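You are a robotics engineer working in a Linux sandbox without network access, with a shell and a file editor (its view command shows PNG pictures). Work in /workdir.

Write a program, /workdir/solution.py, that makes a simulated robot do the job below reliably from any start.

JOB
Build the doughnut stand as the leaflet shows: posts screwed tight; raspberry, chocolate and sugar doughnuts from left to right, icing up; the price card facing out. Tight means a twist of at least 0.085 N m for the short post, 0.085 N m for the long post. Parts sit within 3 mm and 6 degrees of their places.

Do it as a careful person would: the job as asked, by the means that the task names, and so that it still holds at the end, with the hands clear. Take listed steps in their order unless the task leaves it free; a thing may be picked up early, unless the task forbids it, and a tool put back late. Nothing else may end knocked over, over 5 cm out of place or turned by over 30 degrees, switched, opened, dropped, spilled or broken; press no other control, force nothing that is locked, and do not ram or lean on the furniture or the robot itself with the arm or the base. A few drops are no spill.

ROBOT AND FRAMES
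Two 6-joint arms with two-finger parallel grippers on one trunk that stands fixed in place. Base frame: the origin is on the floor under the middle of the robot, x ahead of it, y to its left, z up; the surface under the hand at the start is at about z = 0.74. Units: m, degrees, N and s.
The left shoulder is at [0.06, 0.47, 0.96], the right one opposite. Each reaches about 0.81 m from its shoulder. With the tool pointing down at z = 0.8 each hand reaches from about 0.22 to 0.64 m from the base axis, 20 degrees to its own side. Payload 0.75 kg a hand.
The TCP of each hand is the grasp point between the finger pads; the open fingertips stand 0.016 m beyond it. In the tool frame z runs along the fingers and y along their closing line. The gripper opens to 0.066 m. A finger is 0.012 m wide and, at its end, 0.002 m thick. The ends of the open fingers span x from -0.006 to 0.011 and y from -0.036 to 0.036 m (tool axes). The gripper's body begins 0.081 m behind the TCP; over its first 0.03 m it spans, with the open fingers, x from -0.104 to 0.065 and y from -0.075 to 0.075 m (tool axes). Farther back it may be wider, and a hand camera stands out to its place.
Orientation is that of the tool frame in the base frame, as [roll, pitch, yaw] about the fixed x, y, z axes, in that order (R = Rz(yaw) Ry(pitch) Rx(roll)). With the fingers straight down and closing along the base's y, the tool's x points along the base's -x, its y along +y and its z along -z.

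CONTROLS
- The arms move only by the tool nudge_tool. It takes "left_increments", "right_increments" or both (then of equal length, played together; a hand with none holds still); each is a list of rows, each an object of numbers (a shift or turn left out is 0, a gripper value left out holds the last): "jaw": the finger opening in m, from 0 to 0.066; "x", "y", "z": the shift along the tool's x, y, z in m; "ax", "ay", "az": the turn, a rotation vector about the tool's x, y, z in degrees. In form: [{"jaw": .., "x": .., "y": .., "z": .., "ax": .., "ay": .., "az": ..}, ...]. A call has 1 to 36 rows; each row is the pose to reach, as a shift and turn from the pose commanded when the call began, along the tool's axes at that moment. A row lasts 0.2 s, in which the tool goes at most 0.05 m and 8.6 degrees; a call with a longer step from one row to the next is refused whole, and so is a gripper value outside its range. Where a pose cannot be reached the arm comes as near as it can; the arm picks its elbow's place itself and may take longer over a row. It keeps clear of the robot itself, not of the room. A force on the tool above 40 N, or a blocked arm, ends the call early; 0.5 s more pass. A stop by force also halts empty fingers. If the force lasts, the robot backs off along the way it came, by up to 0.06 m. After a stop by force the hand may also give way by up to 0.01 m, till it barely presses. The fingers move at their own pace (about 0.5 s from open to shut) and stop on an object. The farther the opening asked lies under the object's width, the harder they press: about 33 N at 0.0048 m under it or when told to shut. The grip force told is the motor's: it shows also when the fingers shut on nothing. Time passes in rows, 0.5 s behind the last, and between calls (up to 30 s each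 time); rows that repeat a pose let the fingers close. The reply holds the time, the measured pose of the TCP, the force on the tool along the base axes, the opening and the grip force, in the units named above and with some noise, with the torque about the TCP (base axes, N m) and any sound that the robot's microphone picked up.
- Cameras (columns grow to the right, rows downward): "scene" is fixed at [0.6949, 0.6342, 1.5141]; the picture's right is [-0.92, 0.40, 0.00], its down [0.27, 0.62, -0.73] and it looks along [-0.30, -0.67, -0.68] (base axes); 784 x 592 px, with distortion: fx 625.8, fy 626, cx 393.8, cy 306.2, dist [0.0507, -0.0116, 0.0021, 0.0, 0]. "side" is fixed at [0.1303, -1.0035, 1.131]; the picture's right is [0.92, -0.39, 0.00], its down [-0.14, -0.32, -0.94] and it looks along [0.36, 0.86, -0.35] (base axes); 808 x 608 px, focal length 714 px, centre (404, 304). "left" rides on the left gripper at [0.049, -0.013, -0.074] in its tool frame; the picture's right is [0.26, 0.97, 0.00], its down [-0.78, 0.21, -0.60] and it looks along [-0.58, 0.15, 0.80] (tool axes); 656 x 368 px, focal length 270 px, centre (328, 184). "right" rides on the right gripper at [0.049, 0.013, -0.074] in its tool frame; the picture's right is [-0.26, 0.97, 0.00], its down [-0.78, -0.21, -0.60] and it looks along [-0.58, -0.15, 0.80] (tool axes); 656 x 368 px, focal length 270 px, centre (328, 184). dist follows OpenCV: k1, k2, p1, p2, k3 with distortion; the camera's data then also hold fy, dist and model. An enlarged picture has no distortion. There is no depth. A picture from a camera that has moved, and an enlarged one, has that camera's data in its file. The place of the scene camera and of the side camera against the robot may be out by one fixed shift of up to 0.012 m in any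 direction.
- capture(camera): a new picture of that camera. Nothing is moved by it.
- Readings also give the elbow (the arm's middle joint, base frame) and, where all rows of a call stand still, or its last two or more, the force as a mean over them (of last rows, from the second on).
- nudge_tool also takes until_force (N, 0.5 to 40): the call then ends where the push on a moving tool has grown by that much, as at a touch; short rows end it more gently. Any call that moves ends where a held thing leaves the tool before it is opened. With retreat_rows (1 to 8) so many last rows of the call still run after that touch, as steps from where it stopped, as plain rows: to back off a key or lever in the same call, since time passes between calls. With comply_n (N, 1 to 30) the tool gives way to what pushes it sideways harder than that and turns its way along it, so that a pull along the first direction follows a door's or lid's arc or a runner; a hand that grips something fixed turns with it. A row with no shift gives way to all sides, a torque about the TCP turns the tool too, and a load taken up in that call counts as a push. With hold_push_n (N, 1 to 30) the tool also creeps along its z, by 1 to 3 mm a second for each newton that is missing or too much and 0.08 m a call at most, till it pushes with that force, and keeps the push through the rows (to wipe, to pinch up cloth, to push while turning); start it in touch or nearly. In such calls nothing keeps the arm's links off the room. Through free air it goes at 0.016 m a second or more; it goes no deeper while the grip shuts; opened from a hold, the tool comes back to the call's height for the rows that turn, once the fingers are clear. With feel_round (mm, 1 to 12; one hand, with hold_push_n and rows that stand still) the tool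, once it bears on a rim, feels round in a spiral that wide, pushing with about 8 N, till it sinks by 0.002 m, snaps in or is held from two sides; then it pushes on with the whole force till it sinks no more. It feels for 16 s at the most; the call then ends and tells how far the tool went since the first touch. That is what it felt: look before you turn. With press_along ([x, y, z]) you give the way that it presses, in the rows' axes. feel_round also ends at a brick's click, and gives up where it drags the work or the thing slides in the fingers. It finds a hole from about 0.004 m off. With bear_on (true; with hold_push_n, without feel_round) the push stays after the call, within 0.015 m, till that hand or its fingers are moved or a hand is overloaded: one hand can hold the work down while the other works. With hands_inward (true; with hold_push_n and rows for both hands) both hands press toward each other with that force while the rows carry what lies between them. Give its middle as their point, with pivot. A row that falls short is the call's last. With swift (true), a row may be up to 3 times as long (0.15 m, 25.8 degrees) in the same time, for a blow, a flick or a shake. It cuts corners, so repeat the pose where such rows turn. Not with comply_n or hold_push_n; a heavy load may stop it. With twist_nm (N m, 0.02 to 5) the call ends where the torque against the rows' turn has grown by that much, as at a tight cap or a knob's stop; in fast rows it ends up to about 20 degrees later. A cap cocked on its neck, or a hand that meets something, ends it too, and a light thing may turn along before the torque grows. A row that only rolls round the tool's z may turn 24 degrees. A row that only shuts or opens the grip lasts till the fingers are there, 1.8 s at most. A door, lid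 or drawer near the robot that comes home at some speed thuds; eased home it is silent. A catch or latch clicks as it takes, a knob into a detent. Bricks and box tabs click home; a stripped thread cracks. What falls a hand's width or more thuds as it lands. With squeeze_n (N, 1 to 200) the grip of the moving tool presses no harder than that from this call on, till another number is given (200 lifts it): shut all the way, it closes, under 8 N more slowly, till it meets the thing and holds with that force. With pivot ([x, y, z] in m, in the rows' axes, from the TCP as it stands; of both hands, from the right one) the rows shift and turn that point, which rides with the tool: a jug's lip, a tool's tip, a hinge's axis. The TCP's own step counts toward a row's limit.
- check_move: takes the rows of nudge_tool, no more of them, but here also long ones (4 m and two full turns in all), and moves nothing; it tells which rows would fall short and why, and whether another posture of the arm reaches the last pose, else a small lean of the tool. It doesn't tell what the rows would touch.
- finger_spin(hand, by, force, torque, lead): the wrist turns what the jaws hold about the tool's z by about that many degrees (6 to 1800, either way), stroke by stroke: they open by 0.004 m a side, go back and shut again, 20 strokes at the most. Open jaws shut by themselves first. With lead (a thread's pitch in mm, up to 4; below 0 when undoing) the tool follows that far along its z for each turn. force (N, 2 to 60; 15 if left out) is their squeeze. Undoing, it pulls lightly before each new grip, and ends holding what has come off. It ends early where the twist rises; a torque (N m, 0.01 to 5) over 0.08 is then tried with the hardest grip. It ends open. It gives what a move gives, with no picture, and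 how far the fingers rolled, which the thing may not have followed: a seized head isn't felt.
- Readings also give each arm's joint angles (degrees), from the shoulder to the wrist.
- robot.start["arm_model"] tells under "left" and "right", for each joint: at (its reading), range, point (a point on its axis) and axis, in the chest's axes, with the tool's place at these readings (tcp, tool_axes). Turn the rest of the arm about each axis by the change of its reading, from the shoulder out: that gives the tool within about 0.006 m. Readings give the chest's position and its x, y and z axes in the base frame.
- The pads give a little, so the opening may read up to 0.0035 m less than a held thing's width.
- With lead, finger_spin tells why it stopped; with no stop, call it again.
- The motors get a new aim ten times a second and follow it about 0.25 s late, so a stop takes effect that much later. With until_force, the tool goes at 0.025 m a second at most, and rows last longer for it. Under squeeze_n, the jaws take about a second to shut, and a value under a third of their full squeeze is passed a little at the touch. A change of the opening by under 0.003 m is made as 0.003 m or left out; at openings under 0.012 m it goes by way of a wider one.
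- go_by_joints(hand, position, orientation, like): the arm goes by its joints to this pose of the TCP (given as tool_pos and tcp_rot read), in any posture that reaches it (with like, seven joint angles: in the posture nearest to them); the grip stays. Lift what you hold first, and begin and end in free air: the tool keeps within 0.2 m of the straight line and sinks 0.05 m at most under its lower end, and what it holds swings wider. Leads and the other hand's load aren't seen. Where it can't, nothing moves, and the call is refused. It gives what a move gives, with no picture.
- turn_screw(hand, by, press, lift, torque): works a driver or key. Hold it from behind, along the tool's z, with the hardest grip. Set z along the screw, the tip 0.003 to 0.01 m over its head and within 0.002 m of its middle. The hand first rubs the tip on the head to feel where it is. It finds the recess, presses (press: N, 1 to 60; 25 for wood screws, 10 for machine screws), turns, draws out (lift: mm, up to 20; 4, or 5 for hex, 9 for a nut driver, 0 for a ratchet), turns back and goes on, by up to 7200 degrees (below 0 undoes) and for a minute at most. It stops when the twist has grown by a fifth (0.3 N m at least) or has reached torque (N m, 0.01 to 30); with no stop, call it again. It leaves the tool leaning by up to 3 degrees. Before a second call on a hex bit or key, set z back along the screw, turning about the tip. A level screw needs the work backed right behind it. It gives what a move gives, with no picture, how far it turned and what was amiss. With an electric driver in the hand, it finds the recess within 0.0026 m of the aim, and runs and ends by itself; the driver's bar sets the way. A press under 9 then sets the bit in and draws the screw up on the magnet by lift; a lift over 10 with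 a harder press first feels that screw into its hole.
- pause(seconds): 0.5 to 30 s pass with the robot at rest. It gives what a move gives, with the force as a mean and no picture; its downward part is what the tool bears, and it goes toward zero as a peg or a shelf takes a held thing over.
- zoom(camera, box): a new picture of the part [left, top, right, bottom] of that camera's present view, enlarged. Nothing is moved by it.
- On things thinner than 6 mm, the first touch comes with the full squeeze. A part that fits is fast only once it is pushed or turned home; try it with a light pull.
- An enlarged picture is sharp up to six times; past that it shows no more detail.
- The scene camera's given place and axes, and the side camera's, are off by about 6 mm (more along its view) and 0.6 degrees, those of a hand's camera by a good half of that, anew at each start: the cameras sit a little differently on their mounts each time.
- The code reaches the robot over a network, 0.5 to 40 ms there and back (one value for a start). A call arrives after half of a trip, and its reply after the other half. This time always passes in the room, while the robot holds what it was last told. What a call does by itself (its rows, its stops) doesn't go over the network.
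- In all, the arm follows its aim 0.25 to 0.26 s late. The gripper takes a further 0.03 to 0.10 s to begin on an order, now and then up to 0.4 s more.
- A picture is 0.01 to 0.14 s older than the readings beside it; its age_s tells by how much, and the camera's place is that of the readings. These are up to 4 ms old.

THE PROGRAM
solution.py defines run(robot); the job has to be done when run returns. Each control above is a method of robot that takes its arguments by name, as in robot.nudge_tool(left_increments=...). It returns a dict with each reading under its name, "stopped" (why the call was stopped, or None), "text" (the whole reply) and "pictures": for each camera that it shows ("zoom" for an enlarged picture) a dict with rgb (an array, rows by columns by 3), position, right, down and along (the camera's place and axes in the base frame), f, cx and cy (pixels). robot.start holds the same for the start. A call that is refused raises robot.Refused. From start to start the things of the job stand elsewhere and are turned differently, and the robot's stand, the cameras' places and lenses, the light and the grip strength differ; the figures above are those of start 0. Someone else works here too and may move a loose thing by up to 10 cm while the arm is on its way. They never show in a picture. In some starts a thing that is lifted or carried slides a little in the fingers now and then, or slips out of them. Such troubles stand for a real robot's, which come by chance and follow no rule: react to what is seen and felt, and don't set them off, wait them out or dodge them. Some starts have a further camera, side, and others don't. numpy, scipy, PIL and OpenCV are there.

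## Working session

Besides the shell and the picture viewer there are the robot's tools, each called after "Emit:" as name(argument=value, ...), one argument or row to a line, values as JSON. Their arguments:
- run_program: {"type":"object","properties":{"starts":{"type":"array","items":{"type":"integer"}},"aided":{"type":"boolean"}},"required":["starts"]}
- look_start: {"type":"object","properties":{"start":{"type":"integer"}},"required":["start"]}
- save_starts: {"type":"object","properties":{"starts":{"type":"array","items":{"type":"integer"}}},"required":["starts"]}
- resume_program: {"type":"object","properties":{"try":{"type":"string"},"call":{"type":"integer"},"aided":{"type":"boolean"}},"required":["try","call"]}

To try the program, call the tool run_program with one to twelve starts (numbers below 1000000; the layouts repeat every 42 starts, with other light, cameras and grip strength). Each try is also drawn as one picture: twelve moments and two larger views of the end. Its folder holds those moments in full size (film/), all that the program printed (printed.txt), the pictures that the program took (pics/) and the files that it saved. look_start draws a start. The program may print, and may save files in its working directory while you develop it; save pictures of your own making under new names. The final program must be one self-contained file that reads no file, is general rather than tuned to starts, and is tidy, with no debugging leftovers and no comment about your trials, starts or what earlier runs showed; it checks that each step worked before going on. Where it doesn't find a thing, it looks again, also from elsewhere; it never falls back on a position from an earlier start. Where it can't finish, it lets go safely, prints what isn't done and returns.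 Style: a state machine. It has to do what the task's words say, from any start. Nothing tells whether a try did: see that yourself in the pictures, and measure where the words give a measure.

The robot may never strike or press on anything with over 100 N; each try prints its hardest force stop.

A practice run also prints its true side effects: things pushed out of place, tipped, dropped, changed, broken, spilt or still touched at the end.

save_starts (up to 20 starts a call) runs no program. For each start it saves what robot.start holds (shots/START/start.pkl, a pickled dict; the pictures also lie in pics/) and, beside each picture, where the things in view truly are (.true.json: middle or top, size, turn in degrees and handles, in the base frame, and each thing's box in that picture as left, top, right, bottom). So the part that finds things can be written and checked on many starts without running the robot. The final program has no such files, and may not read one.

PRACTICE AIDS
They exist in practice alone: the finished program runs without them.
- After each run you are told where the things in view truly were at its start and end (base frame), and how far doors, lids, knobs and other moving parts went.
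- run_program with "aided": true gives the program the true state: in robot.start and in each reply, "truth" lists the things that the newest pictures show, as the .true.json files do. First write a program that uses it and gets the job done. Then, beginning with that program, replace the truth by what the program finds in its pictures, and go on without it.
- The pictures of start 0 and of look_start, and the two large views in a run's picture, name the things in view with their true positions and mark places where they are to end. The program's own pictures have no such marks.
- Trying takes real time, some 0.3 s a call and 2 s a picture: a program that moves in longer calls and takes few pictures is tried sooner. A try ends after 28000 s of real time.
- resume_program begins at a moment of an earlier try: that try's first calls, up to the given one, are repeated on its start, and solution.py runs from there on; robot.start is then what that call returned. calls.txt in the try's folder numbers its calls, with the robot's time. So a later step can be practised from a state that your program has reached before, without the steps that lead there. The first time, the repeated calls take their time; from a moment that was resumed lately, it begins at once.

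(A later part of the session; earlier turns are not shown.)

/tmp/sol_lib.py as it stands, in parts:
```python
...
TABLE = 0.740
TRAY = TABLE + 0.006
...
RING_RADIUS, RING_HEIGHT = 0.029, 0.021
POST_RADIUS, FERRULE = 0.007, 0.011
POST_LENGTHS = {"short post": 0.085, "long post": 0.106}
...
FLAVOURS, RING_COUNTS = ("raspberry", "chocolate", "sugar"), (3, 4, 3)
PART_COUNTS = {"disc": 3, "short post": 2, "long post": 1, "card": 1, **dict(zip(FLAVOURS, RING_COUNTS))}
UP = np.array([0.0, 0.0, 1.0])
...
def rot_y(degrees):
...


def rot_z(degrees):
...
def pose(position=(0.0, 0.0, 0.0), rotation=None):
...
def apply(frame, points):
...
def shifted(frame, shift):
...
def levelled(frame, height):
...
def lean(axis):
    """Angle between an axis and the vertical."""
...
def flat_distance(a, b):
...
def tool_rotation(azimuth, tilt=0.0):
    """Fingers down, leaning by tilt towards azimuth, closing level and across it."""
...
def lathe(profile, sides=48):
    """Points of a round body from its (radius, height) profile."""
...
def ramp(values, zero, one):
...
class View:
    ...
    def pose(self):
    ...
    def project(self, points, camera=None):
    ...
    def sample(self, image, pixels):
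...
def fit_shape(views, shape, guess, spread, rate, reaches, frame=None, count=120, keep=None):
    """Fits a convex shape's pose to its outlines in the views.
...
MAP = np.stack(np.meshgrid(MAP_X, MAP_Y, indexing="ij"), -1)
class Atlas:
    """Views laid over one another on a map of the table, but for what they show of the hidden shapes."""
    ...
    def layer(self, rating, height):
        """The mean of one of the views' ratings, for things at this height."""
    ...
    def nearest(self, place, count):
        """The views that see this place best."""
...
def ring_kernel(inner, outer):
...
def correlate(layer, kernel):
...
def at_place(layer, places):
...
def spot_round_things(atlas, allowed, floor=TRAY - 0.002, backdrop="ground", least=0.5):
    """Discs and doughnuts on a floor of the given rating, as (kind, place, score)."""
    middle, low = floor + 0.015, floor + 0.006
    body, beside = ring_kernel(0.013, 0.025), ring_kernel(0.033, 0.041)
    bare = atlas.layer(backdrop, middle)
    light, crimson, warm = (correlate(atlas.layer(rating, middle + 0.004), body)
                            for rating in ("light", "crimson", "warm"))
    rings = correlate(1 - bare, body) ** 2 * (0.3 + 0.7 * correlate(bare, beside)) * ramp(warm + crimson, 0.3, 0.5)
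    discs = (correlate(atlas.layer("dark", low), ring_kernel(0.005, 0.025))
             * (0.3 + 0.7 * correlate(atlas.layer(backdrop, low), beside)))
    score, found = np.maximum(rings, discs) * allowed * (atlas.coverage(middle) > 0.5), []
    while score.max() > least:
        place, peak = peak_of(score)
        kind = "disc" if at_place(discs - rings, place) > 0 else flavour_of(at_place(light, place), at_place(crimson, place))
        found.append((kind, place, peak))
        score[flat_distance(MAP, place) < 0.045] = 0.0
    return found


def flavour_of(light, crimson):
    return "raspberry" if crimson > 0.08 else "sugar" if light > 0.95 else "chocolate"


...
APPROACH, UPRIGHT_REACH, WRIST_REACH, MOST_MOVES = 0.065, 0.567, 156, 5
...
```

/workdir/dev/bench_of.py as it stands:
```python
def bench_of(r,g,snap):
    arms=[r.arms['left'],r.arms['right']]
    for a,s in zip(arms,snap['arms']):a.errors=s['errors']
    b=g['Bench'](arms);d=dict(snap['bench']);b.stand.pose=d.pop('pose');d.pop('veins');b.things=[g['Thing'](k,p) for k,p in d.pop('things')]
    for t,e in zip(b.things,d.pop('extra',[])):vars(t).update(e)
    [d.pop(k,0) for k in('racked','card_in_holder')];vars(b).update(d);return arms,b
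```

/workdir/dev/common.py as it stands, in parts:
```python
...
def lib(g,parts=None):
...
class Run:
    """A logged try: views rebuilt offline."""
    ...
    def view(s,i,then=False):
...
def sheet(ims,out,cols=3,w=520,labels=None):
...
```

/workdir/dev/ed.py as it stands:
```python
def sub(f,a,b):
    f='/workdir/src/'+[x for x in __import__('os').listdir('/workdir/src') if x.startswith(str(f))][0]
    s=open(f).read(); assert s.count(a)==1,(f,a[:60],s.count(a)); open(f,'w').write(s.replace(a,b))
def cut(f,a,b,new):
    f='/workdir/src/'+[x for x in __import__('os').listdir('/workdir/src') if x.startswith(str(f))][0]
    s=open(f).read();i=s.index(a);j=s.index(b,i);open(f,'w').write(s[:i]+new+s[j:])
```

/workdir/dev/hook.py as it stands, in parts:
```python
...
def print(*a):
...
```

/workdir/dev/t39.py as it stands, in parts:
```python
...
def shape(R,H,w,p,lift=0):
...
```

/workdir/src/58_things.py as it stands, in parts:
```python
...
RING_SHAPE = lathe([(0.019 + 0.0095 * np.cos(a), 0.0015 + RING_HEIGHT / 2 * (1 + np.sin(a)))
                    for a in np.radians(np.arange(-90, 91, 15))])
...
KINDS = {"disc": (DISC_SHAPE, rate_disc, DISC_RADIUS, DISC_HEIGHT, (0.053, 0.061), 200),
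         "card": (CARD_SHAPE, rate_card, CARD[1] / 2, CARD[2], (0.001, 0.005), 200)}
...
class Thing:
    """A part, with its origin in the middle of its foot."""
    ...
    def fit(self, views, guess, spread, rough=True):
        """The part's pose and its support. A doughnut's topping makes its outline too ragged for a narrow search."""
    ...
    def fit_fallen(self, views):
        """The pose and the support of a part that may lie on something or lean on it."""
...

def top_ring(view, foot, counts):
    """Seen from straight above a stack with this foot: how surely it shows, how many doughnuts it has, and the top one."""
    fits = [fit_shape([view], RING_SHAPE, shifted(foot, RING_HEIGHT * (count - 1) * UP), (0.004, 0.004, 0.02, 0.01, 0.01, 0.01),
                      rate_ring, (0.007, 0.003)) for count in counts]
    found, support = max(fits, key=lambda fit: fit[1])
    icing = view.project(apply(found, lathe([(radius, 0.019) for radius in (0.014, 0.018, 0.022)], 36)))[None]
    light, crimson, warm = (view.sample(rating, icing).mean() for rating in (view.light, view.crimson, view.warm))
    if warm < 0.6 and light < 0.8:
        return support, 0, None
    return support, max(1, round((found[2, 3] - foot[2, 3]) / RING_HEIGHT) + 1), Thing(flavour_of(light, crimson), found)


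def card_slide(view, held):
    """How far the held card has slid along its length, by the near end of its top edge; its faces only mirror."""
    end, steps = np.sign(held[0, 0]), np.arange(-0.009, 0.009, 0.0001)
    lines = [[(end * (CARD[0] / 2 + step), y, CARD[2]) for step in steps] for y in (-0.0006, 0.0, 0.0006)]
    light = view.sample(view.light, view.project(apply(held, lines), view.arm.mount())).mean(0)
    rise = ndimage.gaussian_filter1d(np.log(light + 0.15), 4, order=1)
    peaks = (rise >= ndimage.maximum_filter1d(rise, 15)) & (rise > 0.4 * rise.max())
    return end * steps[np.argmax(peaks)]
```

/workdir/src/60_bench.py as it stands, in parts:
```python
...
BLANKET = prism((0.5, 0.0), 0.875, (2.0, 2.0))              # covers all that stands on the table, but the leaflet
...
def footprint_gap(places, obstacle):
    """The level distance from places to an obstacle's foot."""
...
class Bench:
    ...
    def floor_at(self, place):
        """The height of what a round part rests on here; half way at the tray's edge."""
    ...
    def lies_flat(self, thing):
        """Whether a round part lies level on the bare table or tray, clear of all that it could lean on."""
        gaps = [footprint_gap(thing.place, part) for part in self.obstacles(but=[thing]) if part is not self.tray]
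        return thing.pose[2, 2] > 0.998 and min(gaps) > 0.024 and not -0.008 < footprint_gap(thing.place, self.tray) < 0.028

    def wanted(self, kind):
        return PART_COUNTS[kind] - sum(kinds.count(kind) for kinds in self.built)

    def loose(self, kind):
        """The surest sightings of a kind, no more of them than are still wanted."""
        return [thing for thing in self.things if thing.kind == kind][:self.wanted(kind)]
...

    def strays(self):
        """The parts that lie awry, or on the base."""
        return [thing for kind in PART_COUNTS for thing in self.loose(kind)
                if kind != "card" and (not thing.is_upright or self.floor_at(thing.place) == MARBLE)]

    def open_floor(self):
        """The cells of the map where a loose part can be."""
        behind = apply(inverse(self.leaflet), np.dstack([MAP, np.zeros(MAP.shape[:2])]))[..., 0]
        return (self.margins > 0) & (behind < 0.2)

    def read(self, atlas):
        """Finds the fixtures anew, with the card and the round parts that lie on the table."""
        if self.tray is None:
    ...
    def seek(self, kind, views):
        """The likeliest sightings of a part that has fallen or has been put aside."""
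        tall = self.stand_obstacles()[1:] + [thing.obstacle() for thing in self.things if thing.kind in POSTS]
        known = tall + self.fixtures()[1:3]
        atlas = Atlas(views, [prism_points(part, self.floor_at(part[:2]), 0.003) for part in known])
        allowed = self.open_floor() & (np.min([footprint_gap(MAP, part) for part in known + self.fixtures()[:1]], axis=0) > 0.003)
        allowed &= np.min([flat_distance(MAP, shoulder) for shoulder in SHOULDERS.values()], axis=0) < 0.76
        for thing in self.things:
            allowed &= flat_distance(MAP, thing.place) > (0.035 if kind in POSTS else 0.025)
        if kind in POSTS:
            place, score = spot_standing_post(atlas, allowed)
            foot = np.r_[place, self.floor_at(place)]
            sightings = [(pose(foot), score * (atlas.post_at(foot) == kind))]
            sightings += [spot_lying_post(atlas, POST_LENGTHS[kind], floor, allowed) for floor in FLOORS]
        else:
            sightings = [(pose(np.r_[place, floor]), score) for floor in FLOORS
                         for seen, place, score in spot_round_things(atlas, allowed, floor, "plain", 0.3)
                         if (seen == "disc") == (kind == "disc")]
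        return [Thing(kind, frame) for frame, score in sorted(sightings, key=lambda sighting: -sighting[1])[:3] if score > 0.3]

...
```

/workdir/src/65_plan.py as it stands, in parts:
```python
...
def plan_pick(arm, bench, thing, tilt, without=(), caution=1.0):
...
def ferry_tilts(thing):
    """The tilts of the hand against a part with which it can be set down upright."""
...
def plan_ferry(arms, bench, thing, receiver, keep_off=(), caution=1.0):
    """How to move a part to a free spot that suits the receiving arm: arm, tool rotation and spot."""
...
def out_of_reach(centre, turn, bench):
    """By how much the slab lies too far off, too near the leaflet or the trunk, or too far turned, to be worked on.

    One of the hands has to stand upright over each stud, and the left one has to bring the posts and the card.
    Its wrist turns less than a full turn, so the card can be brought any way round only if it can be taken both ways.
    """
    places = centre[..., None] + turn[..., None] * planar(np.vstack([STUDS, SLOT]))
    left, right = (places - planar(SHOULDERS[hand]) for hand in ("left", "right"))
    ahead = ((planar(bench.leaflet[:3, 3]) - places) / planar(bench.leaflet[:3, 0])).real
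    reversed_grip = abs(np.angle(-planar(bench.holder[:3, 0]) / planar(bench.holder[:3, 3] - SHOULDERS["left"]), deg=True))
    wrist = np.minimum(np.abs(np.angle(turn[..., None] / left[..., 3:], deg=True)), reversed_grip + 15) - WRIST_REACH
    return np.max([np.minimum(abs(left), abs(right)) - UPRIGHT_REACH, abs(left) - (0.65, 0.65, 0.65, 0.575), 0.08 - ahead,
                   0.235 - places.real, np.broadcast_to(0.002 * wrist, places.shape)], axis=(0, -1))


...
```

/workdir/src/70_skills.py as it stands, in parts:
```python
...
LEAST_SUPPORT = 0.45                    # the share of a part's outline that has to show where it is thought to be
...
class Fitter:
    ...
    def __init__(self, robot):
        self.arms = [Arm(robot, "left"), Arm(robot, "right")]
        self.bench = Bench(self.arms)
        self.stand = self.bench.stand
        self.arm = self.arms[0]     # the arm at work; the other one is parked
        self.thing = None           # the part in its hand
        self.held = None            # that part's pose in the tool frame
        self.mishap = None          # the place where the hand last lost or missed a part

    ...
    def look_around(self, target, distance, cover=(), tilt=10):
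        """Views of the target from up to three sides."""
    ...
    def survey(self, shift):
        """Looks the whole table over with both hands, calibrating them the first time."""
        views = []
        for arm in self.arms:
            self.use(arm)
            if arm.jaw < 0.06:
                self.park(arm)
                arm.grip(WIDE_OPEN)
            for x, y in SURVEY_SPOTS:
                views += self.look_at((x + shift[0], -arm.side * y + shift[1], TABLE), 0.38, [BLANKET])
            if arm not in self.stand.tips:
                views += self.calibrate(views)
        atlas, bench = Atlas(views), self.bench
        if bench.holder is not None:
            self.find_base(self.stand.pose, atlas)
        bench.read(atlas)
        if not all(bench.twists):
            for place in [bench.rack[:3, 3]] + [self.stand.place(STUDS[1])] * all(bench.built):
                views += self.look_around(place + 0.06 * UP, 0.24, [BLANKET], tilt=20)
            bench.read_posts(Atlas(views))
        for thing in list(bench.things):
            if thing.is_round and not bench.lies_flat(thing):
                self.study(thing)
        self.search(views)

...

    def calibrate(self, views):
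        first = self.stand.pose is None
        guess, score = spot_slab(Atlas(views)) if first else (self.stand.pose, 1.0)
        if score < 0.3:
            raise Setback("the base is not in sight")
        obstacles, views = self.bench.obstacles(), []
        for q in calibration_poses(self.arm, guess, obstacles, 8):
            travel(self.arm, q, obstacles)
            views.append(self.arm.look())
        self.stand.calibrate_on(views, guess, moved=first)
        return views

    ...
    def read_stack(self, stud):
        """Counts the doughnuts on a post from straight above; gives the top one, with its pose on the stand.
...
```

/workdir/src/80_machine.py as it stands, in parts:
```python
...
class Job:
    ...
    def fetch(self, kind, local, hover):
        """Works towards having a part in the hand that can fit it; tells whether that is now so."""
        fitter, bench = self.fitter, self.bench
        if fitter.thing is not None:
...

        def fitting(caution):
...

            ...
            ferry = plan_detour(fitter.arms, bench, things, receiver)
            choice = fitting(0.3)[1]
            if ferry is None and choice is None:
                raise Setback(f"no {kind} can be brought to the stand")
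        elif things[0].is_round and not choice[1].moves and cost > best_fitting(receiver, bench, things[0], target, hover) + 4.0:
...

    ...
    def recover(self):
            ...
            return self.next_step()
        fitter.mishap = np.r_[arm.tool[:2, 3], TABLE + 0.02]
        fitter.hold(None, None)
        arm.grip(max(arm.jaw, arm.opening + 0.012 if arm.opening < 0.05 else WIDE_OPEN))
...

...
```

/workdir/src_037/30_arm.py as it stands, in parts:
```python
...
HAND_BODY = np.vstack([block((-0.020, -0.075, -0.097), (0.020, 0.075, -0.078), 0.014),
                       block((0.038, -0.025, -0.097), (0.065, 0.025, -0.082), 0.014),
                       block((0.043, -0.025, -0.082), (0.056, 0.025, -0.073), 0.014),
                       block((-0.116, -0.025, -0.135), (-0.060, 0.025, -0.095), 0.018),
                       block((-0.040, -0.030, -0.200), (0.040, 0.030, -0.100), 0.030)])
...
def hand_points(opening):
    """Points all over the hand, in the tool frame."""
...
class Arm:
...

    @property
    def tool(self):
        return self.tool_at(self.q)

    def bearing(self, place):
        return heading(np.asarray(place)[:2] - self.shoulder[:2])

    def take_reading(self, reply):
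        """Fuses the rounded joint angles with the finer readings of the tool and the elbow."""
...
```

```bash
cd /workdir/dev && cat > e.py <<'E'
from ed import *
sub(65,"reversed_grip + 15) - WRIST_REACH","reversed_grip) - WRIST_REACH")
sub(80,"""            choice = fitting(0.3)[1]
            if ferry is None and choice is None:
""","""            if ferry is None and (choice := fitting(0.3)[1]) is None:
""")
E
python3 e.py; cd ..; F='veins\|   fit\|   held \|== call\|press\|picked\|find_base\|roll\|play\|hauled'; for s in 28 31 14 13 5; do echo "--- $s"; grep "DROP\|PRINT\|study\|seek\|STOP\|card\|put_aside" runs/039_start$s/trace.txt | grep -v "$F" | grep -v "bench\|dropped on purpose\|pick left card" | sed -e "s/'size[^]]*\],//; s/'foot_top_z[^]]*\]//; s/'name': //; s/'centre'://; s/array//g" | cut -c1-170 | head -24; done
```

```text
--- 28
165s c87 v39 study True sugar [ 464.3 -395.4  755.2] lean 10 to -109 {'mini sugar doughnut',  [0.461, -0.397, 0.755],  'yaw': 89.0, 'tilt': 12, }
177s c93 v42 study True raspberry [ 356.6 -396.4  759.8] lean 4 to 104 {'mini raspberry doughnut',  [0.354, -0.397, 0.756],  'yaw': -121.0, 'tilt': 0, }
307s c199 v57 DROP disc [407.8 282.1 863.1]
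401s c259 v82 study True sugar [ 464.3 -395.1  755.3] lean 11 to -109 {'mini sugar doughnut',  [0.461, -0.397, 0.755],  'yaw': 89.0, 'tilt': 12, }
413s c265 v85 study True raspberry [ 357.  -396.4  759.6] lean 4 to 111 {'mini raspberry doughnut',  [0.354, -0.397, 0.756],  'yaw': -121.0, 'tilt': 0, }
947s c657 v117 DROP raspberry [ 449.8 -257.9  785.4]
1024s c711 v139 study True sugar [ 464.3 -395.4  755.1] lean 10 to -111 {'mini sugar doughnut',  [0.461, -0.397, 0.755],  'yaw': 89.0, 'tilt': 12, }
1036s c717 v142 study True raspberry [ 356.7 -396.6  759.5] lean 4 to 109 {'mini raspberry doughnut',  [0.354, -0.397, 0.756],  'yaw': -121.0, 'tilt': 0, }
1058s c728 v146 DROP raspberry [ 447.8 -257.9  790.6]
1135s c781 v168 study True sugar [ 464.4 -395.4  755. ] lean 10 to -111 {'mini sugar doughnut',  [0.461, -0.397, 0.755],  'yaw': 89.0, 'tilt': 12, }
1147s c787 v171 study True raspberry [ 356.8 -396.4  759.9] lean 4 to 107 {'mini raspberry doughnut',  [0.354, -0.397, 0.756],  'yaw': -121.0, 'tilt': 0, }
1324s c889 v193 DROP raspberry [367.4  -1.1 771.5]
1401s c942 v215 study True sugar [ 464.4 -395.4  755. ] lean 10 to -111 {'mini sugar doughnut',  [0.461, -0.397, 0.755],  'yaw': 89.0, 'tilt': 12, }
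2006s c1288 v290 insert_card
2058s c1335 v296 card [-1.4 -0.2 -1.   0.5  0.7  0.1]
2074s c1342 v299 PRINT The doughnut stand is built.
--- 31
180s c96 v40 DROP disc [428.7 341.1 819.7]
1201s c844 v118 DROP raspberry [365.8 105.6 890.8]
1293s c903 v143 seek raspberry [([ 704. , -444. ,  778.5]), ([ 696. , -444. ,  790.5]), ([736. , -48. , 790.5])]
1311s c910 v146 study True raspberry [ 733.2 -454.9  750.8] lean 6 to 166 {'mini sugar doughnut',  [0.722, -0.459, 0.75],  'yaw': -31.0, 'tilt': 0, }
1382s c947 v153 PRINT Setback in DOUGHNUTS: a raspberry is not where it was
1466s c1002 v176 DROP raspberry [ 547.2 -366.2  819.4]
1554s c1061 v199 DROP raspberry [ 326.5 -122.6  820. ]
2154s c1425 v287 insert_card
2205s c1474 v294 card [ 0.3  0.7 -1.6  0.5  0.5 -0.1]
2230s c1482 v297 PRINT The doughnut stand is built.
--- 14
190s c91 v39 study True sugar [ 670.9 -408.4  751.7] lean 11 to -107 {'mini sugar doughnut',  [0.667, -0.405, 0.755],  'yaw': 96.0, 'tilt': 12, }
328s c195 v53 STOP stopped in row 28 (left hand): the held thing left the tool; the commanded pose is now the measured one
328s c195 v53 PRINT Setback in DISCS: the left arm was stopped: stopped in row 28 (left hand): the held thing left the tool; the commanded pose is now the measured one
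422s c255 v78 study True sugar [ 670.7 -408.6  752.2] lean 11 to -104 {'mini sugar doughnut',  [0.667, -0.405, 0.755],  'yaw': 96.0, 'tilt': 12, }
481s c304 v86 STOP stopped in row 5 (left hand): the held thing left the tool; the commanded pose is now the measured one
481s c304 v86 PRINT Setback in DISCS: the left arm was stopped: stopped in row 5 (left hand): the held thing left the tool; the commanded pose is now the measured one
574s c363 v111 study True sugar [ 670.7 -408.4  752.1] lean 11 to -104 {'mini sugar doughnut',  [0.667, -0.405, 0.755],  'yaw': 96.0, 'tilt': 12, }
628s c397 v120 DROP disc [611.4 505.4 794.2]
722s c457 v145 study True sugar [ 670.7 -408.4  752.1] lean 11 to -103 {'mini sugar doughnut',  [0.667, -0.405, 0.755],  'yaw': 96.0, 'tilt': 12, }
749s c470 v151 seek short post [([484. , 384. , 782.5]), ([ 776., -104.,  787.]), ([756., -60., 761.])]
763s c476 v154 study True short post [484.4 384.3 782.5] lean 0 to 0 {'short post',  [0.598, 0.326, 0.79],  'yaw': -94.0, 'tilt': 0, }
957s c620 v169 DROP short post [483.7 238.4 884.4]
1007s c657 v182 PRINT Setback in SURVEY: the right arm fell short of a pose
1109s c720 v210 study True sugar [ 670.9 -408.5  751.9] lean 11 to -107 {'mini sugar doughnut',  [0.667, -0.405, 0.755],  'yaw': 96.0, 'tilt': 12, }
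1425s c950 v223 DROP raspberry [335.4 -34.1 760.3]
1504s c1004 v245 study True sugar [ 670.5 -408.5  752.4] lean 11 to -103 {'mini sugar doughnut',  [0.667, -0.405, 0.755],  'yaw': 96.0, 'tilt': 12, }
1528s c1015 v248 DROP raspberry [481.5 211.4 939.7]
1601s c1067 v270 study True sugar [ 670.5 -408.4  752.1] lean 11 to -104 {'mini sugar doughnut',  [0.667, -0.405, 0.755],  'yaw': 96.0, 'tilt': 12, }
1628s c1080 v276 seek raspberry [([468. , 196. , 790.5]), ([472. , 196. , 778.5]), ([476. , 192. , 764.5])]
1641s c1086 v279 study True raspberry [470.1 194.7 785. ] lean 9 to -178 {'mini raspberry doughnut',  [0.466, 0.196, 0.787],  'yaw': -89.0, 'tilt': 180, }
1995s c1300 v323 STOP stopped in row 9 (left hand): the held thing left the tool; the commanded pose is now the measured one
1995s c1300 v323 PRINT Setback in CENTRE: the left arm was stopped: stopped in row 9 (left hand): the held thing left the tool; the commanded pose is now the measured one
2070s c1351 v345 study True sugar [ 670.5 -408.5  751.7] lean 11 to -106 {'mini sugar doughnut',  [0.667, -0.405, 0.755],  'yaw': 96.0, 'tilt': 12, }
2527s c1623 v404 insert_card
--- 13
182s c89 v39 study True raspberry [ 335.6 -367.1  756.3] lean 0 to 0 {'mini raspberry doughnut',  [0.338, -0.367, 0.756],  'yaw': 134.0, 'tilt': 0, }
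194s c95 v42 study True raspberry [ 654.7 -229.7  754.2] lean 7 to -7 {'mini raspberry doughnut',  [0.657, -0.228, 0.754],  'yaw': 167.0, 'tilt': 10, }
322s c184 v58 PRINT Setback in DISCS: a disc is not where it was
417s c241 v83 study True raspberry [ 335.8 -366.8  756.3] lean 0 to 0 {'mini raspberry doughnut',  [0.338, -0.367, 0.756],  'yaw': 134.0, 'tilt': 0, }
429s c247 v86 study True raspberry [ 654.6 -229.8  753.7] lean 7 to -7 {'mini raspberry doughnut',  [0.657, -0.228, 0.754],  'yaw': 167.0, 'tilt': 10, }
646s c402 v102 DROP short post [370.  143.1 872.7]
650s c405 v102    at send < follow < line < lower < seek_stud < stand_post < posts < work
758s c470 v130 study True raspberry [ 335.5 -367.1  756.3] lean 0 to 0 {'mini raspberry doughnut',  [0.338, -0.367, 0.756],  'yaw': 134.0, 'tilt': 0, }
770s c476 v133 study True raspberry [ 654.8 -229.7  753.2] lean 6 to -7 {'mini raspberry doughnut',  [0.657, -0.228, 0.754],  'yaw': 167.0, 'tilt': 10, }
1380s c847 v174 DROP chocolate [ 434.3 -156.9  899.2]
1732s c1051 v232 DROP sugar [404.8 -21.6 888. ]
1834s c1112 v257 seek sugar [([752. , 264. , 790.5]), ([772. , 260. , 764.5]), ([764. , 264. , 778.5])]
1852s c1119 v260 study True sugar [750.1 263.8 798.1] lean 52 to -174 {'mini raspberry doughnut',  [0.37, 0.143, 0.808],  'yaw': 58.0, 'tilt': 0, }
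1879s c1134 v266 insert_card
1928s c1179 v273 card [ 0.1  0.3 -1.8  0.2  1.1  0.4]
1946s c1186 v276 PRINT The doughnut stand is built.
--- 5
186s c90 v39 study True sugar [ 685.9 -355.4  756.8] lean 5 to -42 {'mini sugar doughnut',  [0.688, -0.355, 0.754],  'yaw': -101.0, 'tilt': 10, }
198s c96 v42 study True raspberry [ 704.7 -253.1  751.6] lean 0 to 0 {'mini raspberry doughnut',  [0.706, -0.252, 0.752],  'yaw': -166.0, 'tilt': 5, }
284s c150 v49 DROP disc [446.2 227.3 861.1]
379s c211 v74 study True sugar [ 685.7 -355.5  757.1] lean 6 to -35 {'mini sugar doughnut',  [0.688, -0.355, 0.754],  'yaw': -101.0, 'tilt': 10, }
391s c217 v77 study True raspberry [ 704.5 -253.4  750.8] lean 0 to 0 {'mini raspberry doughnut',  [0.706, -0.252, 0.752],  'yaw': -166.0, 'tilt': 5, }
416s c235 v81 DROP disc [379.5 146.2 801.3]
509s c295 v106 study True sugar [ 685.8 -355.5  756.8] lean 6 to -42 {'mini sugar doughnut',  [0.688, -0.355, 0.754],  'yaw': -101.0, 'tilt': 10, }
521s c301 v109 study True raspberry [ 704.3 -253.6  751.7] lean 0 to 0 {'mini raspberry doughnut',  [0.706, -0.252, 0.752],  'yaw': -166.0, 'tilt': 5, }
549s c314 v115 seek disc [([384. , 148. , 758.5]), ([372. , 144. , 784.5]), ([372. , 152. , 772.5])]
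562s c320 v118 study True disc [377.1 148.6 772.5] lean 0 to 0 {'slate disc',  [0.376, 0.149, 0.772],  'yaw': 157.0, 'tilt': 0, }
664s c408 v133 DROP disc [608.6 150.9 780.7]
759s c468 v158 study True sugar [ 685.9 -355.5  757. ] lean 6 to -40 {'mini sugar doughnut',  [0.688, -0.355, 0.754],  'yaw': -101.0, 'tilt': 10, }
770s c474 v161 study True raspberry [ 705.  -253.6  755.4] lean 3 to -52 {'mini raspberry doughnut',  [0.706, -0.252, 0.752],  'yaw': -166.0, 'tilt': 5, }
860s c528 v172 DROP long post [609.7 432.8 883.8]
969s c596 v200 study True sugar [ 685.6 -355.7  757.2] lean 6 to -34 {'mini sugar doughnut',  [0.688, -0.355, 0.754],  'yaw': -101.0, 'tilt': 10, }
981s c602 v203 study True raspberry [ 704.2 -253.6  750.9] lean 0 to 0 {'mini raspberry doughnut',  [0.706, -0.252, 0.752],  'yaw': -166.0, 'tilt': 5, }
2056s c1281 v299 insert_card
2164s c1389 v312 card [-1.3  0.1 -0.6 -0.3  1.5  1. ]
2182s c1396 v315 PRINT The doughnut stand is built.
```

```bash
cd /workdir/dev && grep -v 'veins\|   fit\|== call\|press\|picked\|find_base\|roll\|play\|hauled' ../runs/039_start14/trace.txt | awk '{t=$1+0} (t>940 && t<1130) || (t>1620 && t<1790) || (t>1970&&t<2110)' | cut -c1-150; python3 - <<'E'
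from t52 import *
r=Run('039_start14',globals());r2=Run('039_start27',globals())
def crop(r,i,p,h=0.05):
    v=r.view(i);c=v.project(np.array([p]))[0];s=h*v.focal/np.linalg.norm(v.pose[:3,3]-p)
    return cv2.getRectSubPix(v.rgb,(int(2*s),int(2*s)),(float(c[0]),float(c[1])))
ims=[crop(r,i,np.array([.466,.196,.79])) for i in(277,278,279)]
V=[r2.view(i) for i in range(326,345)];p=np.array([.58,.219,.755]);A=Atlas(V)
ims+=[crop(r2,v.index,p) for v in A.nearest(p,3)]
p=np.array([.579,-.316,.76]);ims+=[crop(r2,v.index,p) for v in A.nearest(p,2)]
sheet(ims,'a.png',8,190)
for name in('light','warm','crimson','red','blue'):
    L=correlate(A.layer(name,.763),ring_kernel(.013,.025));print(name,[round(float(at_place(L,q)),2) for q in((.58,.219),(.579,-.316),(.496,-.403),(.571,-.504))])
print(spot_round_things(A,np.ones(MAP.shape[:2])))
E
```

```text
955s c619 v169    held short post [ 0.7 -0.9  0.1] [0.9 0.1 0. ] s1.00
955s c619 v169 stand_post 0
957s c620 v169 DROP short post [483.7 238.4 884.4]
962s c623 v169 PRINT Setback in POSTS: dropped on purpose
962s c623 v169    at send < follow < glide < travel < go < hover_over < stand_post < posts < work
967s c627 v169 survey
1007s c657 v182 PRINT Setback in SURVEY: the right arm fell short of a pose
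1007s c657 v182    at nudge < send < send < follow < glide < travel < look_at < survey < survey < work
1009s c659 v182 survey
1065s c700 v201 bench {'disc': 0, 'card': 1, 'raspberry': 3, 'chocolate': 4, 'sugar': 3, 'short post': 0, 'long post': 0} base [445.4 161.5] -102
1094s c713 v207 posts ['short post'] [['disc', 'short post'], ['disc', 'long post'], ['disc']]
1109s c720 v210 study True sugar [ 670.9 -408.5  751.9] lean 11 to -107 {'name': 'mini sugar doughnut', 'centre': [0.667, -0.405, 0.755], 'size': [0.0
1109s c720 v210 tighten 0
1628s c1080 v276 seek raspberry [array([468. , 196. , 790.5]), array([472. , 196. , 778.5]), array([476. , 192. , 764.5])]
1641s c1086 v279 study True raspberry [470.1 194.7 785. ] lean 9 to -178 {'name': 'mini raspberry doughnut', 'centre': [0.466, 0.196, 0.787], 'size': 
1641s c1086 v279 ferry
1647s c1088 v280 pick left raspberry [471.7 194.8 774.6] tilt 10 az -80
1659s c1097 v283    held raspberry [-0.1  0.1  0.1] [-0.  0. -0.] s0.73
1659s c1097 v283 set_down [480. 384. 740.]
1673s c1105 v284    stack 0 0 None None true None
1673s c1105 v284 pick left raspberry [480.1 383.5 740. ] tilt 0 az -10
1688s c1114 v287    held raspberry [ 0.5 -0.1  1.2] [ 0.   0.1 -0. ] s0.72
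1688s c1114 v287 thread_ring 0
1691s c1116 v288    held raspberry [-0.2  0.   0.8] [ 0.  0. -0.] s0.74
1702s c1124 v289    stack 0 1 sugar [0.7 0.1] true [0.9 0.7]
1702s c1124 v289 ferry
1714s c1127 v290 pick right raspberry [ 448. -504.  740.] tilt 0 az -10
1726s c1136 v293    held raspberry [ 0.4 -0.1  0.7] [0. 0. 0.] s0.65
1726s c1136 v293 set_down [332. -40. 740.]
1737s c1142 v293 pick left raspberry [332.  -39.9 740. ] tilt 10 az -60
1760s c1152 v296    held raspberry [-1.6 -0.1 -0.4] [-0. -0. -0.] s0.70
1760s c1152 v296 thread_ring 0
1764s c1154 v297    held raspberry [-0.  -0.3 -0.5] [ 0. -0.  0.] s0.51
1776s c1163 v298    stack 0 2 raspberry [-1.3  1.1] true [-0.1  0.7]
1785s c1168 v299    retaken True left tilt 0 0.0485
1981s c1293 v322    stack 1 1 chocolate [ 1.9 -0.1] true [ 2.7 -1.7]
1995s c1300 v323 STOP stopped in row 9 (left hand): the held thing left the tool; the commanded pose is now the measured one
1995s c1300 v323 PRINT Setback in CENTRE: the left arm was stopped: stopped in row 9 (left hand): the held thing left the tool; the commanded pose is 
1995s c1300 v323    at send < send < grip < retake_ring < centre < work
2000s c1304 v323 survey
2058s c1345 v342 bench {'disc': 0, 'card': 1, 'raspberry': 0, 'chocolate': 3, 'sugar': 3, 'short post': 0, 'long post': 0} base [446.  166.7] -102
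2070s c1351 v345 study True sugar [ 670.5 -408.5  751.7] lean 11 to -106 {'name': 'mini sugar doughnut', 'centre': [0.667, -0.405, 0.755], 'size': [0.
2078s c1354 v346    stack 1 1 chocolate [0.5 0.4] true [-0.3 -0.7]
2078s c1354 v346 ferry
2091s c1357 v347 pick right chocolate [ 404. -252.  746.] tilt 0 az 30
2105s c1369 v350    held chocolate [-0.3 -0.1  0.4] [-0.  0. -0.] s0.83
2105s c1369 v350 set_down [332. -32. 740.]
light [1.02, 1.41, 1.44, 1.3]
warm [0.93, 0.86, 0.95, 0.89]
crimson [-0.0, -0.0, 0.0, 0.0]
red [0.2, 0.12, 0.12, 0.11]
blue [-0.33, -0.11, -0.13, -0.14]
[('sugar', array([ 0.57, -0.5 ]), np.float64(0.9809500575065613)), ('sugar', array([ 0.49, -0.4 ]), np.float64(0.9508765339851379)), ('sugar', array([ 0.58, -0.32]), np.float64(0.9470298290252686)), ('sugar', array([0.58, 0.22]), np.float64(0.7563743591308594)), ('chocolate', array([0.54, 0.44]), np.float64(0.7247722148895264)), ('chocolate', array([0.65, 0.37]), np.float64(0.6246028542518616)), ('chocolate', array([0.66, 0.24]), np.float64(0.6101214289665222))]
```

View /workdir/out/a.png

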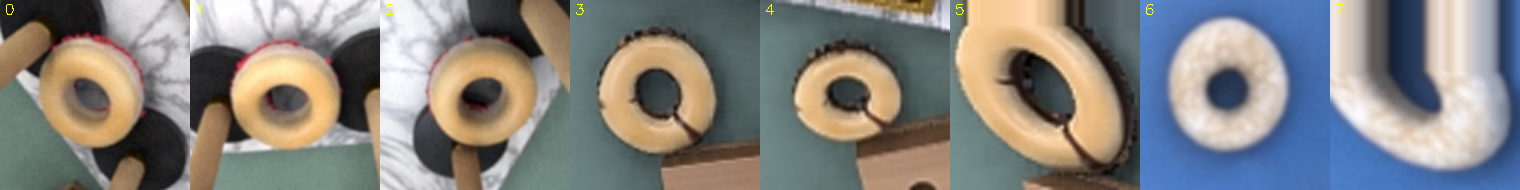

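```bash
cd /workdir/dev && cat > t64.py <<'E'
from t52 import *
import time
r=Run('039_start13',globals());S=[s for s in r.notes if s['what']=='snap' and s['state']=='POSTS'];arms,b=bench_of(r,globals(),S[0])
print(b.stand.pose[:2,3],b.rack[:2,3],b.holder[:2,3])
for place in[(0.46,0.36),(0.50,0.20),(0.55,0.0)]:
    out=[]
    for yaw in range(-180,180,30):
        f=pose(np.r_[place,TABLE+POST_RADIUS],rot_z(yaw)@rot_y(90))@pose(-0.0425*UP);t=Thing('short post',f);b.things.insert(0,t)
        ok=[(a.hand[0],k) for a in arms for k in ferry_tilts(t)+(90,-90) if plan_pick(a,b,t,k)[1] is not None]
        c,p=plan_ferry(arms,b,t,arms[0]);b.things.remove(t)
        out.append(f"{yaw}:{'%.1f'%c} "+','.join(f'{h}{k}' for h,k in ok))
    print(place,'bearing %.0f'%arms[0].bearing(np.array(place)),' | '.join(out))
E
timeout 560 python3 t64.py; sed -n 1,60p ../src/30_arm.py | grep -n "HAND_BODY\|FINGER\|def hand_points" ; grep -n "def tool_rotation" -A6 ../src/*.py
```

```text
[0.36 0.05] [0.6  0.25] [0.3  0.38]
(0.46, 0.36) bearing -15 -180:7.7 l75,l-65,l90,l-90 | -150:6.0 l55,l65,l75,l-45,l-55,l-65,l90,l-90 | -120:4.8 l65,l75,l-45,l-55,l-65,l90,l-90 | -90:4.4 l55,l65,l75,l-45,l-55,l-65,l90,l-90 | -60:5.2 l75,l-55,l-65,l90,l-90 | -30:inf l90,l-90 | 0:5.1 l65,l75,l90,l-90 | 30:5.2 l55,l65,l75,l-45,l-55,l-65,l90,l-90 | 60:4.6 l55,l65,l75,l-45,l-55,l-65,l90,l-90 | 90:4.8 l55,l65,l75,l-45,l-55,l-65,l90,l-90 | 120:5.9 l55,l65,l75,l-45,l-55,l-65,l90,l-90 | 150:7.6 l65,l75,l-65,l90,l-90
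(0.5, 0.2) bearing -32 -180:6.4 l65,l75,l-55,l-65,l90,l-90 | -150:6.4 l65,l75,l-55,l-65,l90,l-90 | -120:5.7 l65,l75,l-55,l-65,l90,l-90 | -90:7.8 l75,l90,l-90 | -60:inf  | -30:inf  | 0:inf  | 30:inf  | 60:inf  | 90:5.2 l55,l65,l75,l-45,l-55,l-65,l90,l-90 | 120:5.9 l55,l65,l75,l-55,l-65,l90,l-90 | 150:inf l-65,l-90
(0.55, 0.0) bearing -44 -180:8.2 l-55,r-55 | -150:9.3 r65,r-55,r-65 | -120:8.8 r65,r-45,r-55,r-65 | -90:12.4 r-45 | -60:inf  | -30:inf  | 0:inf  | 30:inf  | 60:inf  | 90:10.8 l-45 | 120:5.4 l55,l65,l-45,l-55,l-65 | 150:5.4 l65,l-55,l-65
11:FINGERTIP = np.array([0.0035, 0.0, 0.016])
13:FINGER = np.array([[0.016, -0.002, 0.009, 0.0, 0.002], [-0.025, -0.017, 0.018, 0.0035, 0.020],
15:HAND_BODY = np.vstack([block((-0.020, -0.075, -0.097), (0.020, 0.075, -0.078), 0.014),
27:def hand_points(opening):
29:    rows = [[np.interp(-z, -FINGER[:, 0], column) for column in FINGER.T]
30:            for z in np.linspace(FINGER[0, 0], FINGER[-1, 0], 13)]
31:    return np.vstack([HAND_BODY] + [finger_section(row, side, opening) for row in rows for side in (-1, 1)])
../src/20_geom.py:62:def tool_rotation(azimuth, tilt=0.0):
../src/20_geom.py-63-    """Fingers down, leaning by tilt towards azimuth, closing level and across it."""
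../src/20_geom.py-64-    return rot_z(azimuth) @ rot_y(180.0 - tilt)
../src/20_geom.py-65-
../src/20_geom.py-66-
../src/20_geom.py-67-def lathe(profile, sides=48):
../src/20_geom.py-68-    """Points of a round body from its (radius, height) profile."""
```

```bash
cd /workdir/dev && grep -n "FLAVOURS" ../src/*.py | cut -c1-170; cat > t65.py <<'E'
from t52 import *
A,C={}, {}
seen=set()
for path in sorted(glob.glob('/workdir/runs/03[4-9]*'))[::-1]:
    n=int(path.split('start')[-1])
    if n in seen or not os.path.exists(path+'/log.pkl'):continue
    r=Run(path,globals());B=[x for x in r.notes if x['what']=='bench' and x['views']]
    if not B:continue
    seen.add(n);at=Atlas([r.view(i) for i in B[0]['views']])
    L=[correlate(at.layer(k,TRAY+0.017),ring_kernel(.013,.025)) for k in('light','crimson','warmth')]
    for k in FLAVOURS:
        for kind,p in [t for t in B[0]['things'] if t[0]==k][:PART_COUNTS[k]]:A.setdefault(k,[]).append([at_place(l,p[:3,3]) for l in L])
    F=[x for x in r.notes if x['what']=='fit' and x['thing'] in FLAVOURS and not x['held'] and x['support']>0.6 and x['tag']=='pick'][::3]
    for x in F:
        v=r.view(x['views'][-1]);ic=v.project(apply(x['found'],lathe([(q,0.019) for q in(0.014,0.018,0.022)],36)))[None];w=v.sample(v.open,ic)
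        C.setdefault(x['thing'],[]).append([(v.sample(getattr(v,k),ic)*w).sum()/w.sum() for k in('light','crimson','warmth')])
for D in(A,C):
    for k,x in D.items():x=np.array(x);print(k,len(x),*np.percentile(x,[0,2,50,98,100],axis=0).T)
r=Run('039_start14',globals())
for x in [x for x in r.notes if x['what']=='fit' and x['thing']=='raspberry' and 279<x['views'][-1]<287 and not x['held']]:
    v=r.view(x['views'][-1]);ic=v.project(apply(x['found'],lathe([(q,0.019) for q in(0.014,0.018,0.022)],36)))[None];w=v.sample(v.open,ic)
    print('flipped',np.array([(v.sample(getattr(v,k),ic)*w).sum()/w.sum() for k in('light','crimson','warmth')]))
E
timeout 570 python3 t65.py
```

```text
../src/10_head.py:32:FLAVOURS, RING_COUNTS = ("raspberry", "chocolate", "sugar"), (3, 4, 3)
../src/10_head.py:33:PART_COUNTS = {"disc": 3, "short post": 2, "long post": 1, "card": 1, **dict(zip(FLAVOURS, RING_COUNTS))}
../src/58_things.py:39:KINDS.update({name: (RING_SHAPE, rate_ring, RING_RADIUS, RING_HEIGHT, (0.044, 0.060), 3.0) for name in FLAVOURS})
../src/58_things.py:67:        return self.kind == "disc" or self.kind in FLAVOURS
../src/58_things.py:119:        return points[:, 2] > (-1.0 if self.kind in FLAVOURS else {"disc": 0.007, "card": 0.014}.get(self.kind, 0.03))
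../src/58_things.py:123:        reaches = (0.012, 0.005, 0.003) if self.kind in FLAVOURS else (0.012, 0.005, 0.002, 0.0015)
../src/58_things.py:137:        if self.kind in FLAVOURS:
../src/60_bench.py:34:        return MARBLE + DISC_HEIGHT + RING_HEIGHT * sum(kind in FLAVOURS for kind in self.built[stud])
../src/65_plan.py:69:        for drop in (0.0, 0.006, 0.012, 0.018) if on_stand and thing.kind in FLAVOURS else (0.0,):
../src/70_skills.py:205:        arm.grip(0.0, thing.squeeze, rows=9 if thing.kind in FLAVOURS else 5)
../src/70_skills.py:477:        built[2:] = [FLAVOURS[stud]] * count
../src/80_machine.py:57:        if any(self.bench.wanted(flavour) > 0 for flavour in FLAVOURS):
../src/80_machine.py:129:        stud = next(stud for stud in range(3) if self.bench.wanted(FLAVOURS[stud]) > 0)
../src/80_machine.py:131:        if self.fetch(FLAVOURS[stud], local, over + 0.015):
../src/80_machine.py:170:            if bench.wanted(FLAVOURS[stud]) > 0:
../src/80_machine.py:204:        for stud, flavour in enumerate(FLAVOURS):
raspberry 63 [0.92 0.94 1.06 1.16 1.26] [0.15 0.16 0.22 0.35 0.35] [0.34 0.35 0.42 0.47 0.48]
chocolate 84 [0.49 0.5  0.58 0.64 0.68] [-0. -0. -0.  0.  0.] [0.57 0.57 0.64 0.68 0.68]
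sugar 63 [1.32 1.33 1.51 1.63 1.64] [-0. -0.  0.  0.  0.] [0.12 0.15 0.23 0.27 0.27]
raspberry 77 [0.67 0.71 0.94 1.14 1.25] [0.   0.28 0.39 0.49 0.53] [0.38 0.41 0.51 0.63 0.66]
chocolate 59 [0.34 0.34 0.49 0.66 0.67] [0. 0. 0. 0. 0.] [0.44 0.54 0.71 0.79 0.83]
sugar 61 [0.93 1.01 1.41 1.8  1.92] [0. 0. 0. 0. 0.] [0.24 0.24 0.28 0.33 0.34]
flipped [1.31 0.   0.63]
flipped [1.04 0.   0.67]
flipped [1.25 0.   0.66]
flipped [1.09 0.   0.66]
```

```bash
cd /workdir/dev && cat > e.py <<'E'
from ed import *
sub(10,'''PART_COUNTS = {''','''OVERTURNED = "overturned doughnut"      # one that lies icing down, which hides its flavour
PART_COUNTS = {''')
sub(45,'''    light, crimson, warm = (correlate(atlas.layer(rating, middle + 0.004), body)
                            for rating in ("light", "crimson", "warm"))
''','''    colours = [correlate(atlas.layer(rating, middle + 0.004), body) for rating in ("light", "crimson", "warmth")]
    iced = ramp(correlate(atlas.layer("warm", middle + 0.004), body) + colours[1], 0.3, 0.5)
''')
sub(45,"correlate(bare, beside)) * ramp(warm + crimson, 0.3, 0.5)","correlate(bare, beside)) * iced")
sub(45,"flavour_of(at_place(light, place), at_place(crimson, place))","flavour_of(*(at_place(colour, place) for colour in colours))")
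cut(45,"def flavour_of(","    return \"rasp",'''def flavour_of(light, crimson, warmth):
''')
sub(45,'''"raspberry" if crimson > 0.08 else "sugar" if light > 0.95 else "chocolate"''','''"raspberry" if crimson > 0.08 else "sugar" if warmth < 0.4 else "chocolate" if light < 0.82 else OVERTURNED''')
sub(58,"(0.044, 0.060), 3.0) for name in FLAVOURS})","(0.044, 0.060), 3.0) for name in (*FLAVOURS, OVERTURNED)})")
sub(58,'''    @property
    def is_round(self):
        return self.kind == "disc" or self.kind in FLAVOURS
''','''    @property
    def is_ring(self):
        return self.shape is RING_SHAPE

    @property
    def is_round(self):
        return self.kind == "disc" or self.is_ring
''')
sub(58,"(-1.0 if self.kind in FLAVOURS else","(-1.0 if self.is_ring else")
sub(58,"0.003) if self.kind in FLAVOURS else","0.003) if self.is_ring else")
sub(58,"        if self.kind in FLAVOURS:\n","        if self.is_ring:\n")
sub(65,"if on_stand and thing.kind in FLAVOURS else","if on_stand and thing.is_ring else")
sub(70,"rows=9 if thing.kind in FLAVOURS else 5","rows=9 if thing.is_ring else 5")
cut(58,"def top_ring(","def card_slide(",'''def top_colours(views, frame):
    """The mean lightness, crimson and warmth of the top of a doughnut with this pose."""
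    points, samples = apply(frame, lathe([(radius, 0.019) for radius in (0.014, 0.018, 0.022)], 36)), []
    for view in views:
        pixels = view.project(points)[None]
        samples.append([view.sample(rating * view.open, pixels).sum() for rating in (view.light, view.crimson, view.warmth, 1.0)])
    *sums, count = np.sum(samples, axis=0)
    return np.array(sums) / max(count, 1.0)


def top_ring(view, foot, counts):
    """Seen from straight above a stack with this foot: how surely it shows, how many doughnuts it has, and the top one."""
    fits = [fit_shape([view], RING_SHAPE, shifted(foot, RING_HEIGHT * (count - 1) * UP), (0.004, 0.004, 0.02, 0.01, 0.01, 0.01),
                      rate_ring, (0.007, 0.003)) for count in counts]
    found, support = max(fits, key=lambda fit: fit[1])
    light, crimson, warmth = top_colours([view], found)
    if light < 0.7 and warmth < 0.3:
        return support, 0, None
    return support, max(1, round((found[2, 3] - foot[2, 3]) / RING_HEIGHT) + 1), Thing(flavour_of(light, crimson, warmth), found)


''')
sub(60,'''        return thing.pose[2, 2] > 0.998 and min(gaps) > 0.024 and not -0.008 < footprint_gap(thing.place, self.tray) < 0.028
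''','''        return (thing.pose[2, 2] > 0.998 and thing.place[2] < TRAY + 0.002 and min(gaps) > 0.024
                and not -0.008 < footprint_gap(thing.place, self.tray) < 0.028)
''')
sub(60,'''    def wanted(self, kind):
''','''    def wanted(self, kind):
        """How many of a kind the stand still lacks; any doughnut that is not in sight may lie overturned."""
        if kind == OVERTURNED:
            return sum(map(self.missing, FLAVOURS))
''')
cut(60,"    def strays(","    def open_floor(",'''    def strays(self):
        """The parts that lie awry or icing down, or on top of something."""
        return [thing for kind in KINDS if kind != "card" for thing in self.loose(kind)
                if kind == OVERTURNED or not thing.is_upright or thing.place[2] > TRAY + 0.01]

    def adopt(self, thing):
        """Takes note of a part that has been found, unless it is known already or none of its kind is missing."""
        if self.missing(thing.kind) and all(np.linalg.norm(other.middle - thing.middle) > 0.012 for other in self.things):
            self.things.insert(0, thing)
        return thing in self.things

''')
sub(60,'''        for thing in self.things:
            allowed &= flat_distance''','''        for thing in (thing for other in KINDS for thing in self.loose(other)):
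            allowed &= flat_distance''')
sub(60,"for other in self.things):\n            self.things.insert","for other in self.loose(thing.kind)):\n            self.things.insert")
cut(70,"        for thing in list(bench.things):\n            if thing.is_round and not","    def calibrate(",'''        if bench.unchecked is not None:
            self.read_stack(bench.unchecked)
        for thing in [thing for kind in KINDS for thing in bench.loose(kind) if thing.is_round]:
            if thing.kind == OVERTURNED or not bench.lies_flat(thing) or any(flat_distance(thing.place, at) < 0.07 for at in self.mishaps):
                if not self.study(thing) and thing.kind == OVERTURNED:
                    bench.things.remove(thing)
        self.search(views)

    def search(self, views):
        """Seeks the parts that are missing, with a closer look at the base and at where the last mishap was."""
        missing = [kind for kind in ("disc", *POST_LENGTHS, OVERTURNED) for _ in range(self.bench.missing(kind))]
        for place in [self.stand.pose[:3, 3], *self.mishaps] if missing else ():
            views = views + self.look_around(place, 0.27, [BLANKET], tilt=0)
        for kind in missing:
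            for thing in self.bench.seek(kind, views):
                if self.study(thing) and self.bench.adopt(thing):
                    break

    def study(self, thing):
        """Finds from several sides how a part lies that may lean on something; tells whether it shows clearly."""
        views = self.look_around(thing.middle, 0.2)
        found, support = thing.fit_fallen(views)
        if support < LEAST_SUPPORT:
            return False
        floor = self.bench.floor_at(found[:3, 3])
        thing.pose = levelled(found, floor) if lean(found[:3, 2]) < 3.0 and abs(found[2, 3] - floor) < 0.005 else found
        if thing.is_ring:
            thing.kind = flavour_of(*top_colours(views, found))
        return True

''')
sub(70,"        self.mishap = None          # the place where the hand last lost or missed a part","        self.mishaps = []           # the last places where the hand lost, missed or tipped a part")
sub(80,"        fitter.mishap = np.r_[arm.tool[:2, 3], TABLE + 0.02]\n","        fitter.note_mishap(arm.tool[:3, 3] if fitter.aim is None else fitter.aim)\n")
E
echo; python3 - <<'E'
import sys;sys.path.insert(0,'/workdir/dev')
from common import *
lib(globals())
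for t in(-45,-50,-55,-60,-65):
    P=apply(pose((0,0,0),tool_rotation(0,t)),hand_points(.066));print(t,P[:len(HAND_BODY),2].min(),P[len(HAND_BODY):,2].min())
print(HAND_BODY.min(0),HAND_BODY.max(0))
E
sed -n 13,26p ../src/30_arm.py
```

```text
-45 -0.014849242404917484 -0.012727922061357859
-50 -0.027796332481580185 -0.011816690641222588
-55 -0.04053187568417362 -0.010815527070194725
-60 -0.05295894683899481 -0.009732050807568884
-65 -0.06498296843088498 -0.008574507761924487
[-0.12 -0.07 -0.2 ] [ 0.07  0.07 -0.07]
FINGER = np.array([[0.016, -0.002, 0.009, 0.0, 0.002], [-0.025, -0.017, 0.018, 0.0035, 0.020],
                   [-0.045, -0.028, 0.028, 0.005, 0.026], [-0.068, -0.021, 0.020, 0.007, 0.026]])
HAND_BODY = np.vstack([block((-0.020, -0.075, -0.097), (0.020, 0.075, -0.078), 0.014),
                       block((0.038, -0.025, -0.097), (0.065, 0.025, -0.082), 0.014),
                       block((0.043, -0.025, -0.082), (0.056, 0.025, -0.073), 0.014),
                       block((-0.116, -0.025, -0.135), (-0.060, 0.025, -0.095), 0.018),
                       block((-0.040, -0.030, -0.200), (0.040, 0.030, -0.100), 0.030)])


def finger_section(row, side, opening):
    z, x0, x1, y0, y1 = row
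    return [[x, side * (opening / 2 + y), z] for x in (x0, (x0 + x1) / 2, x1) for y in (y0, y1)]
```

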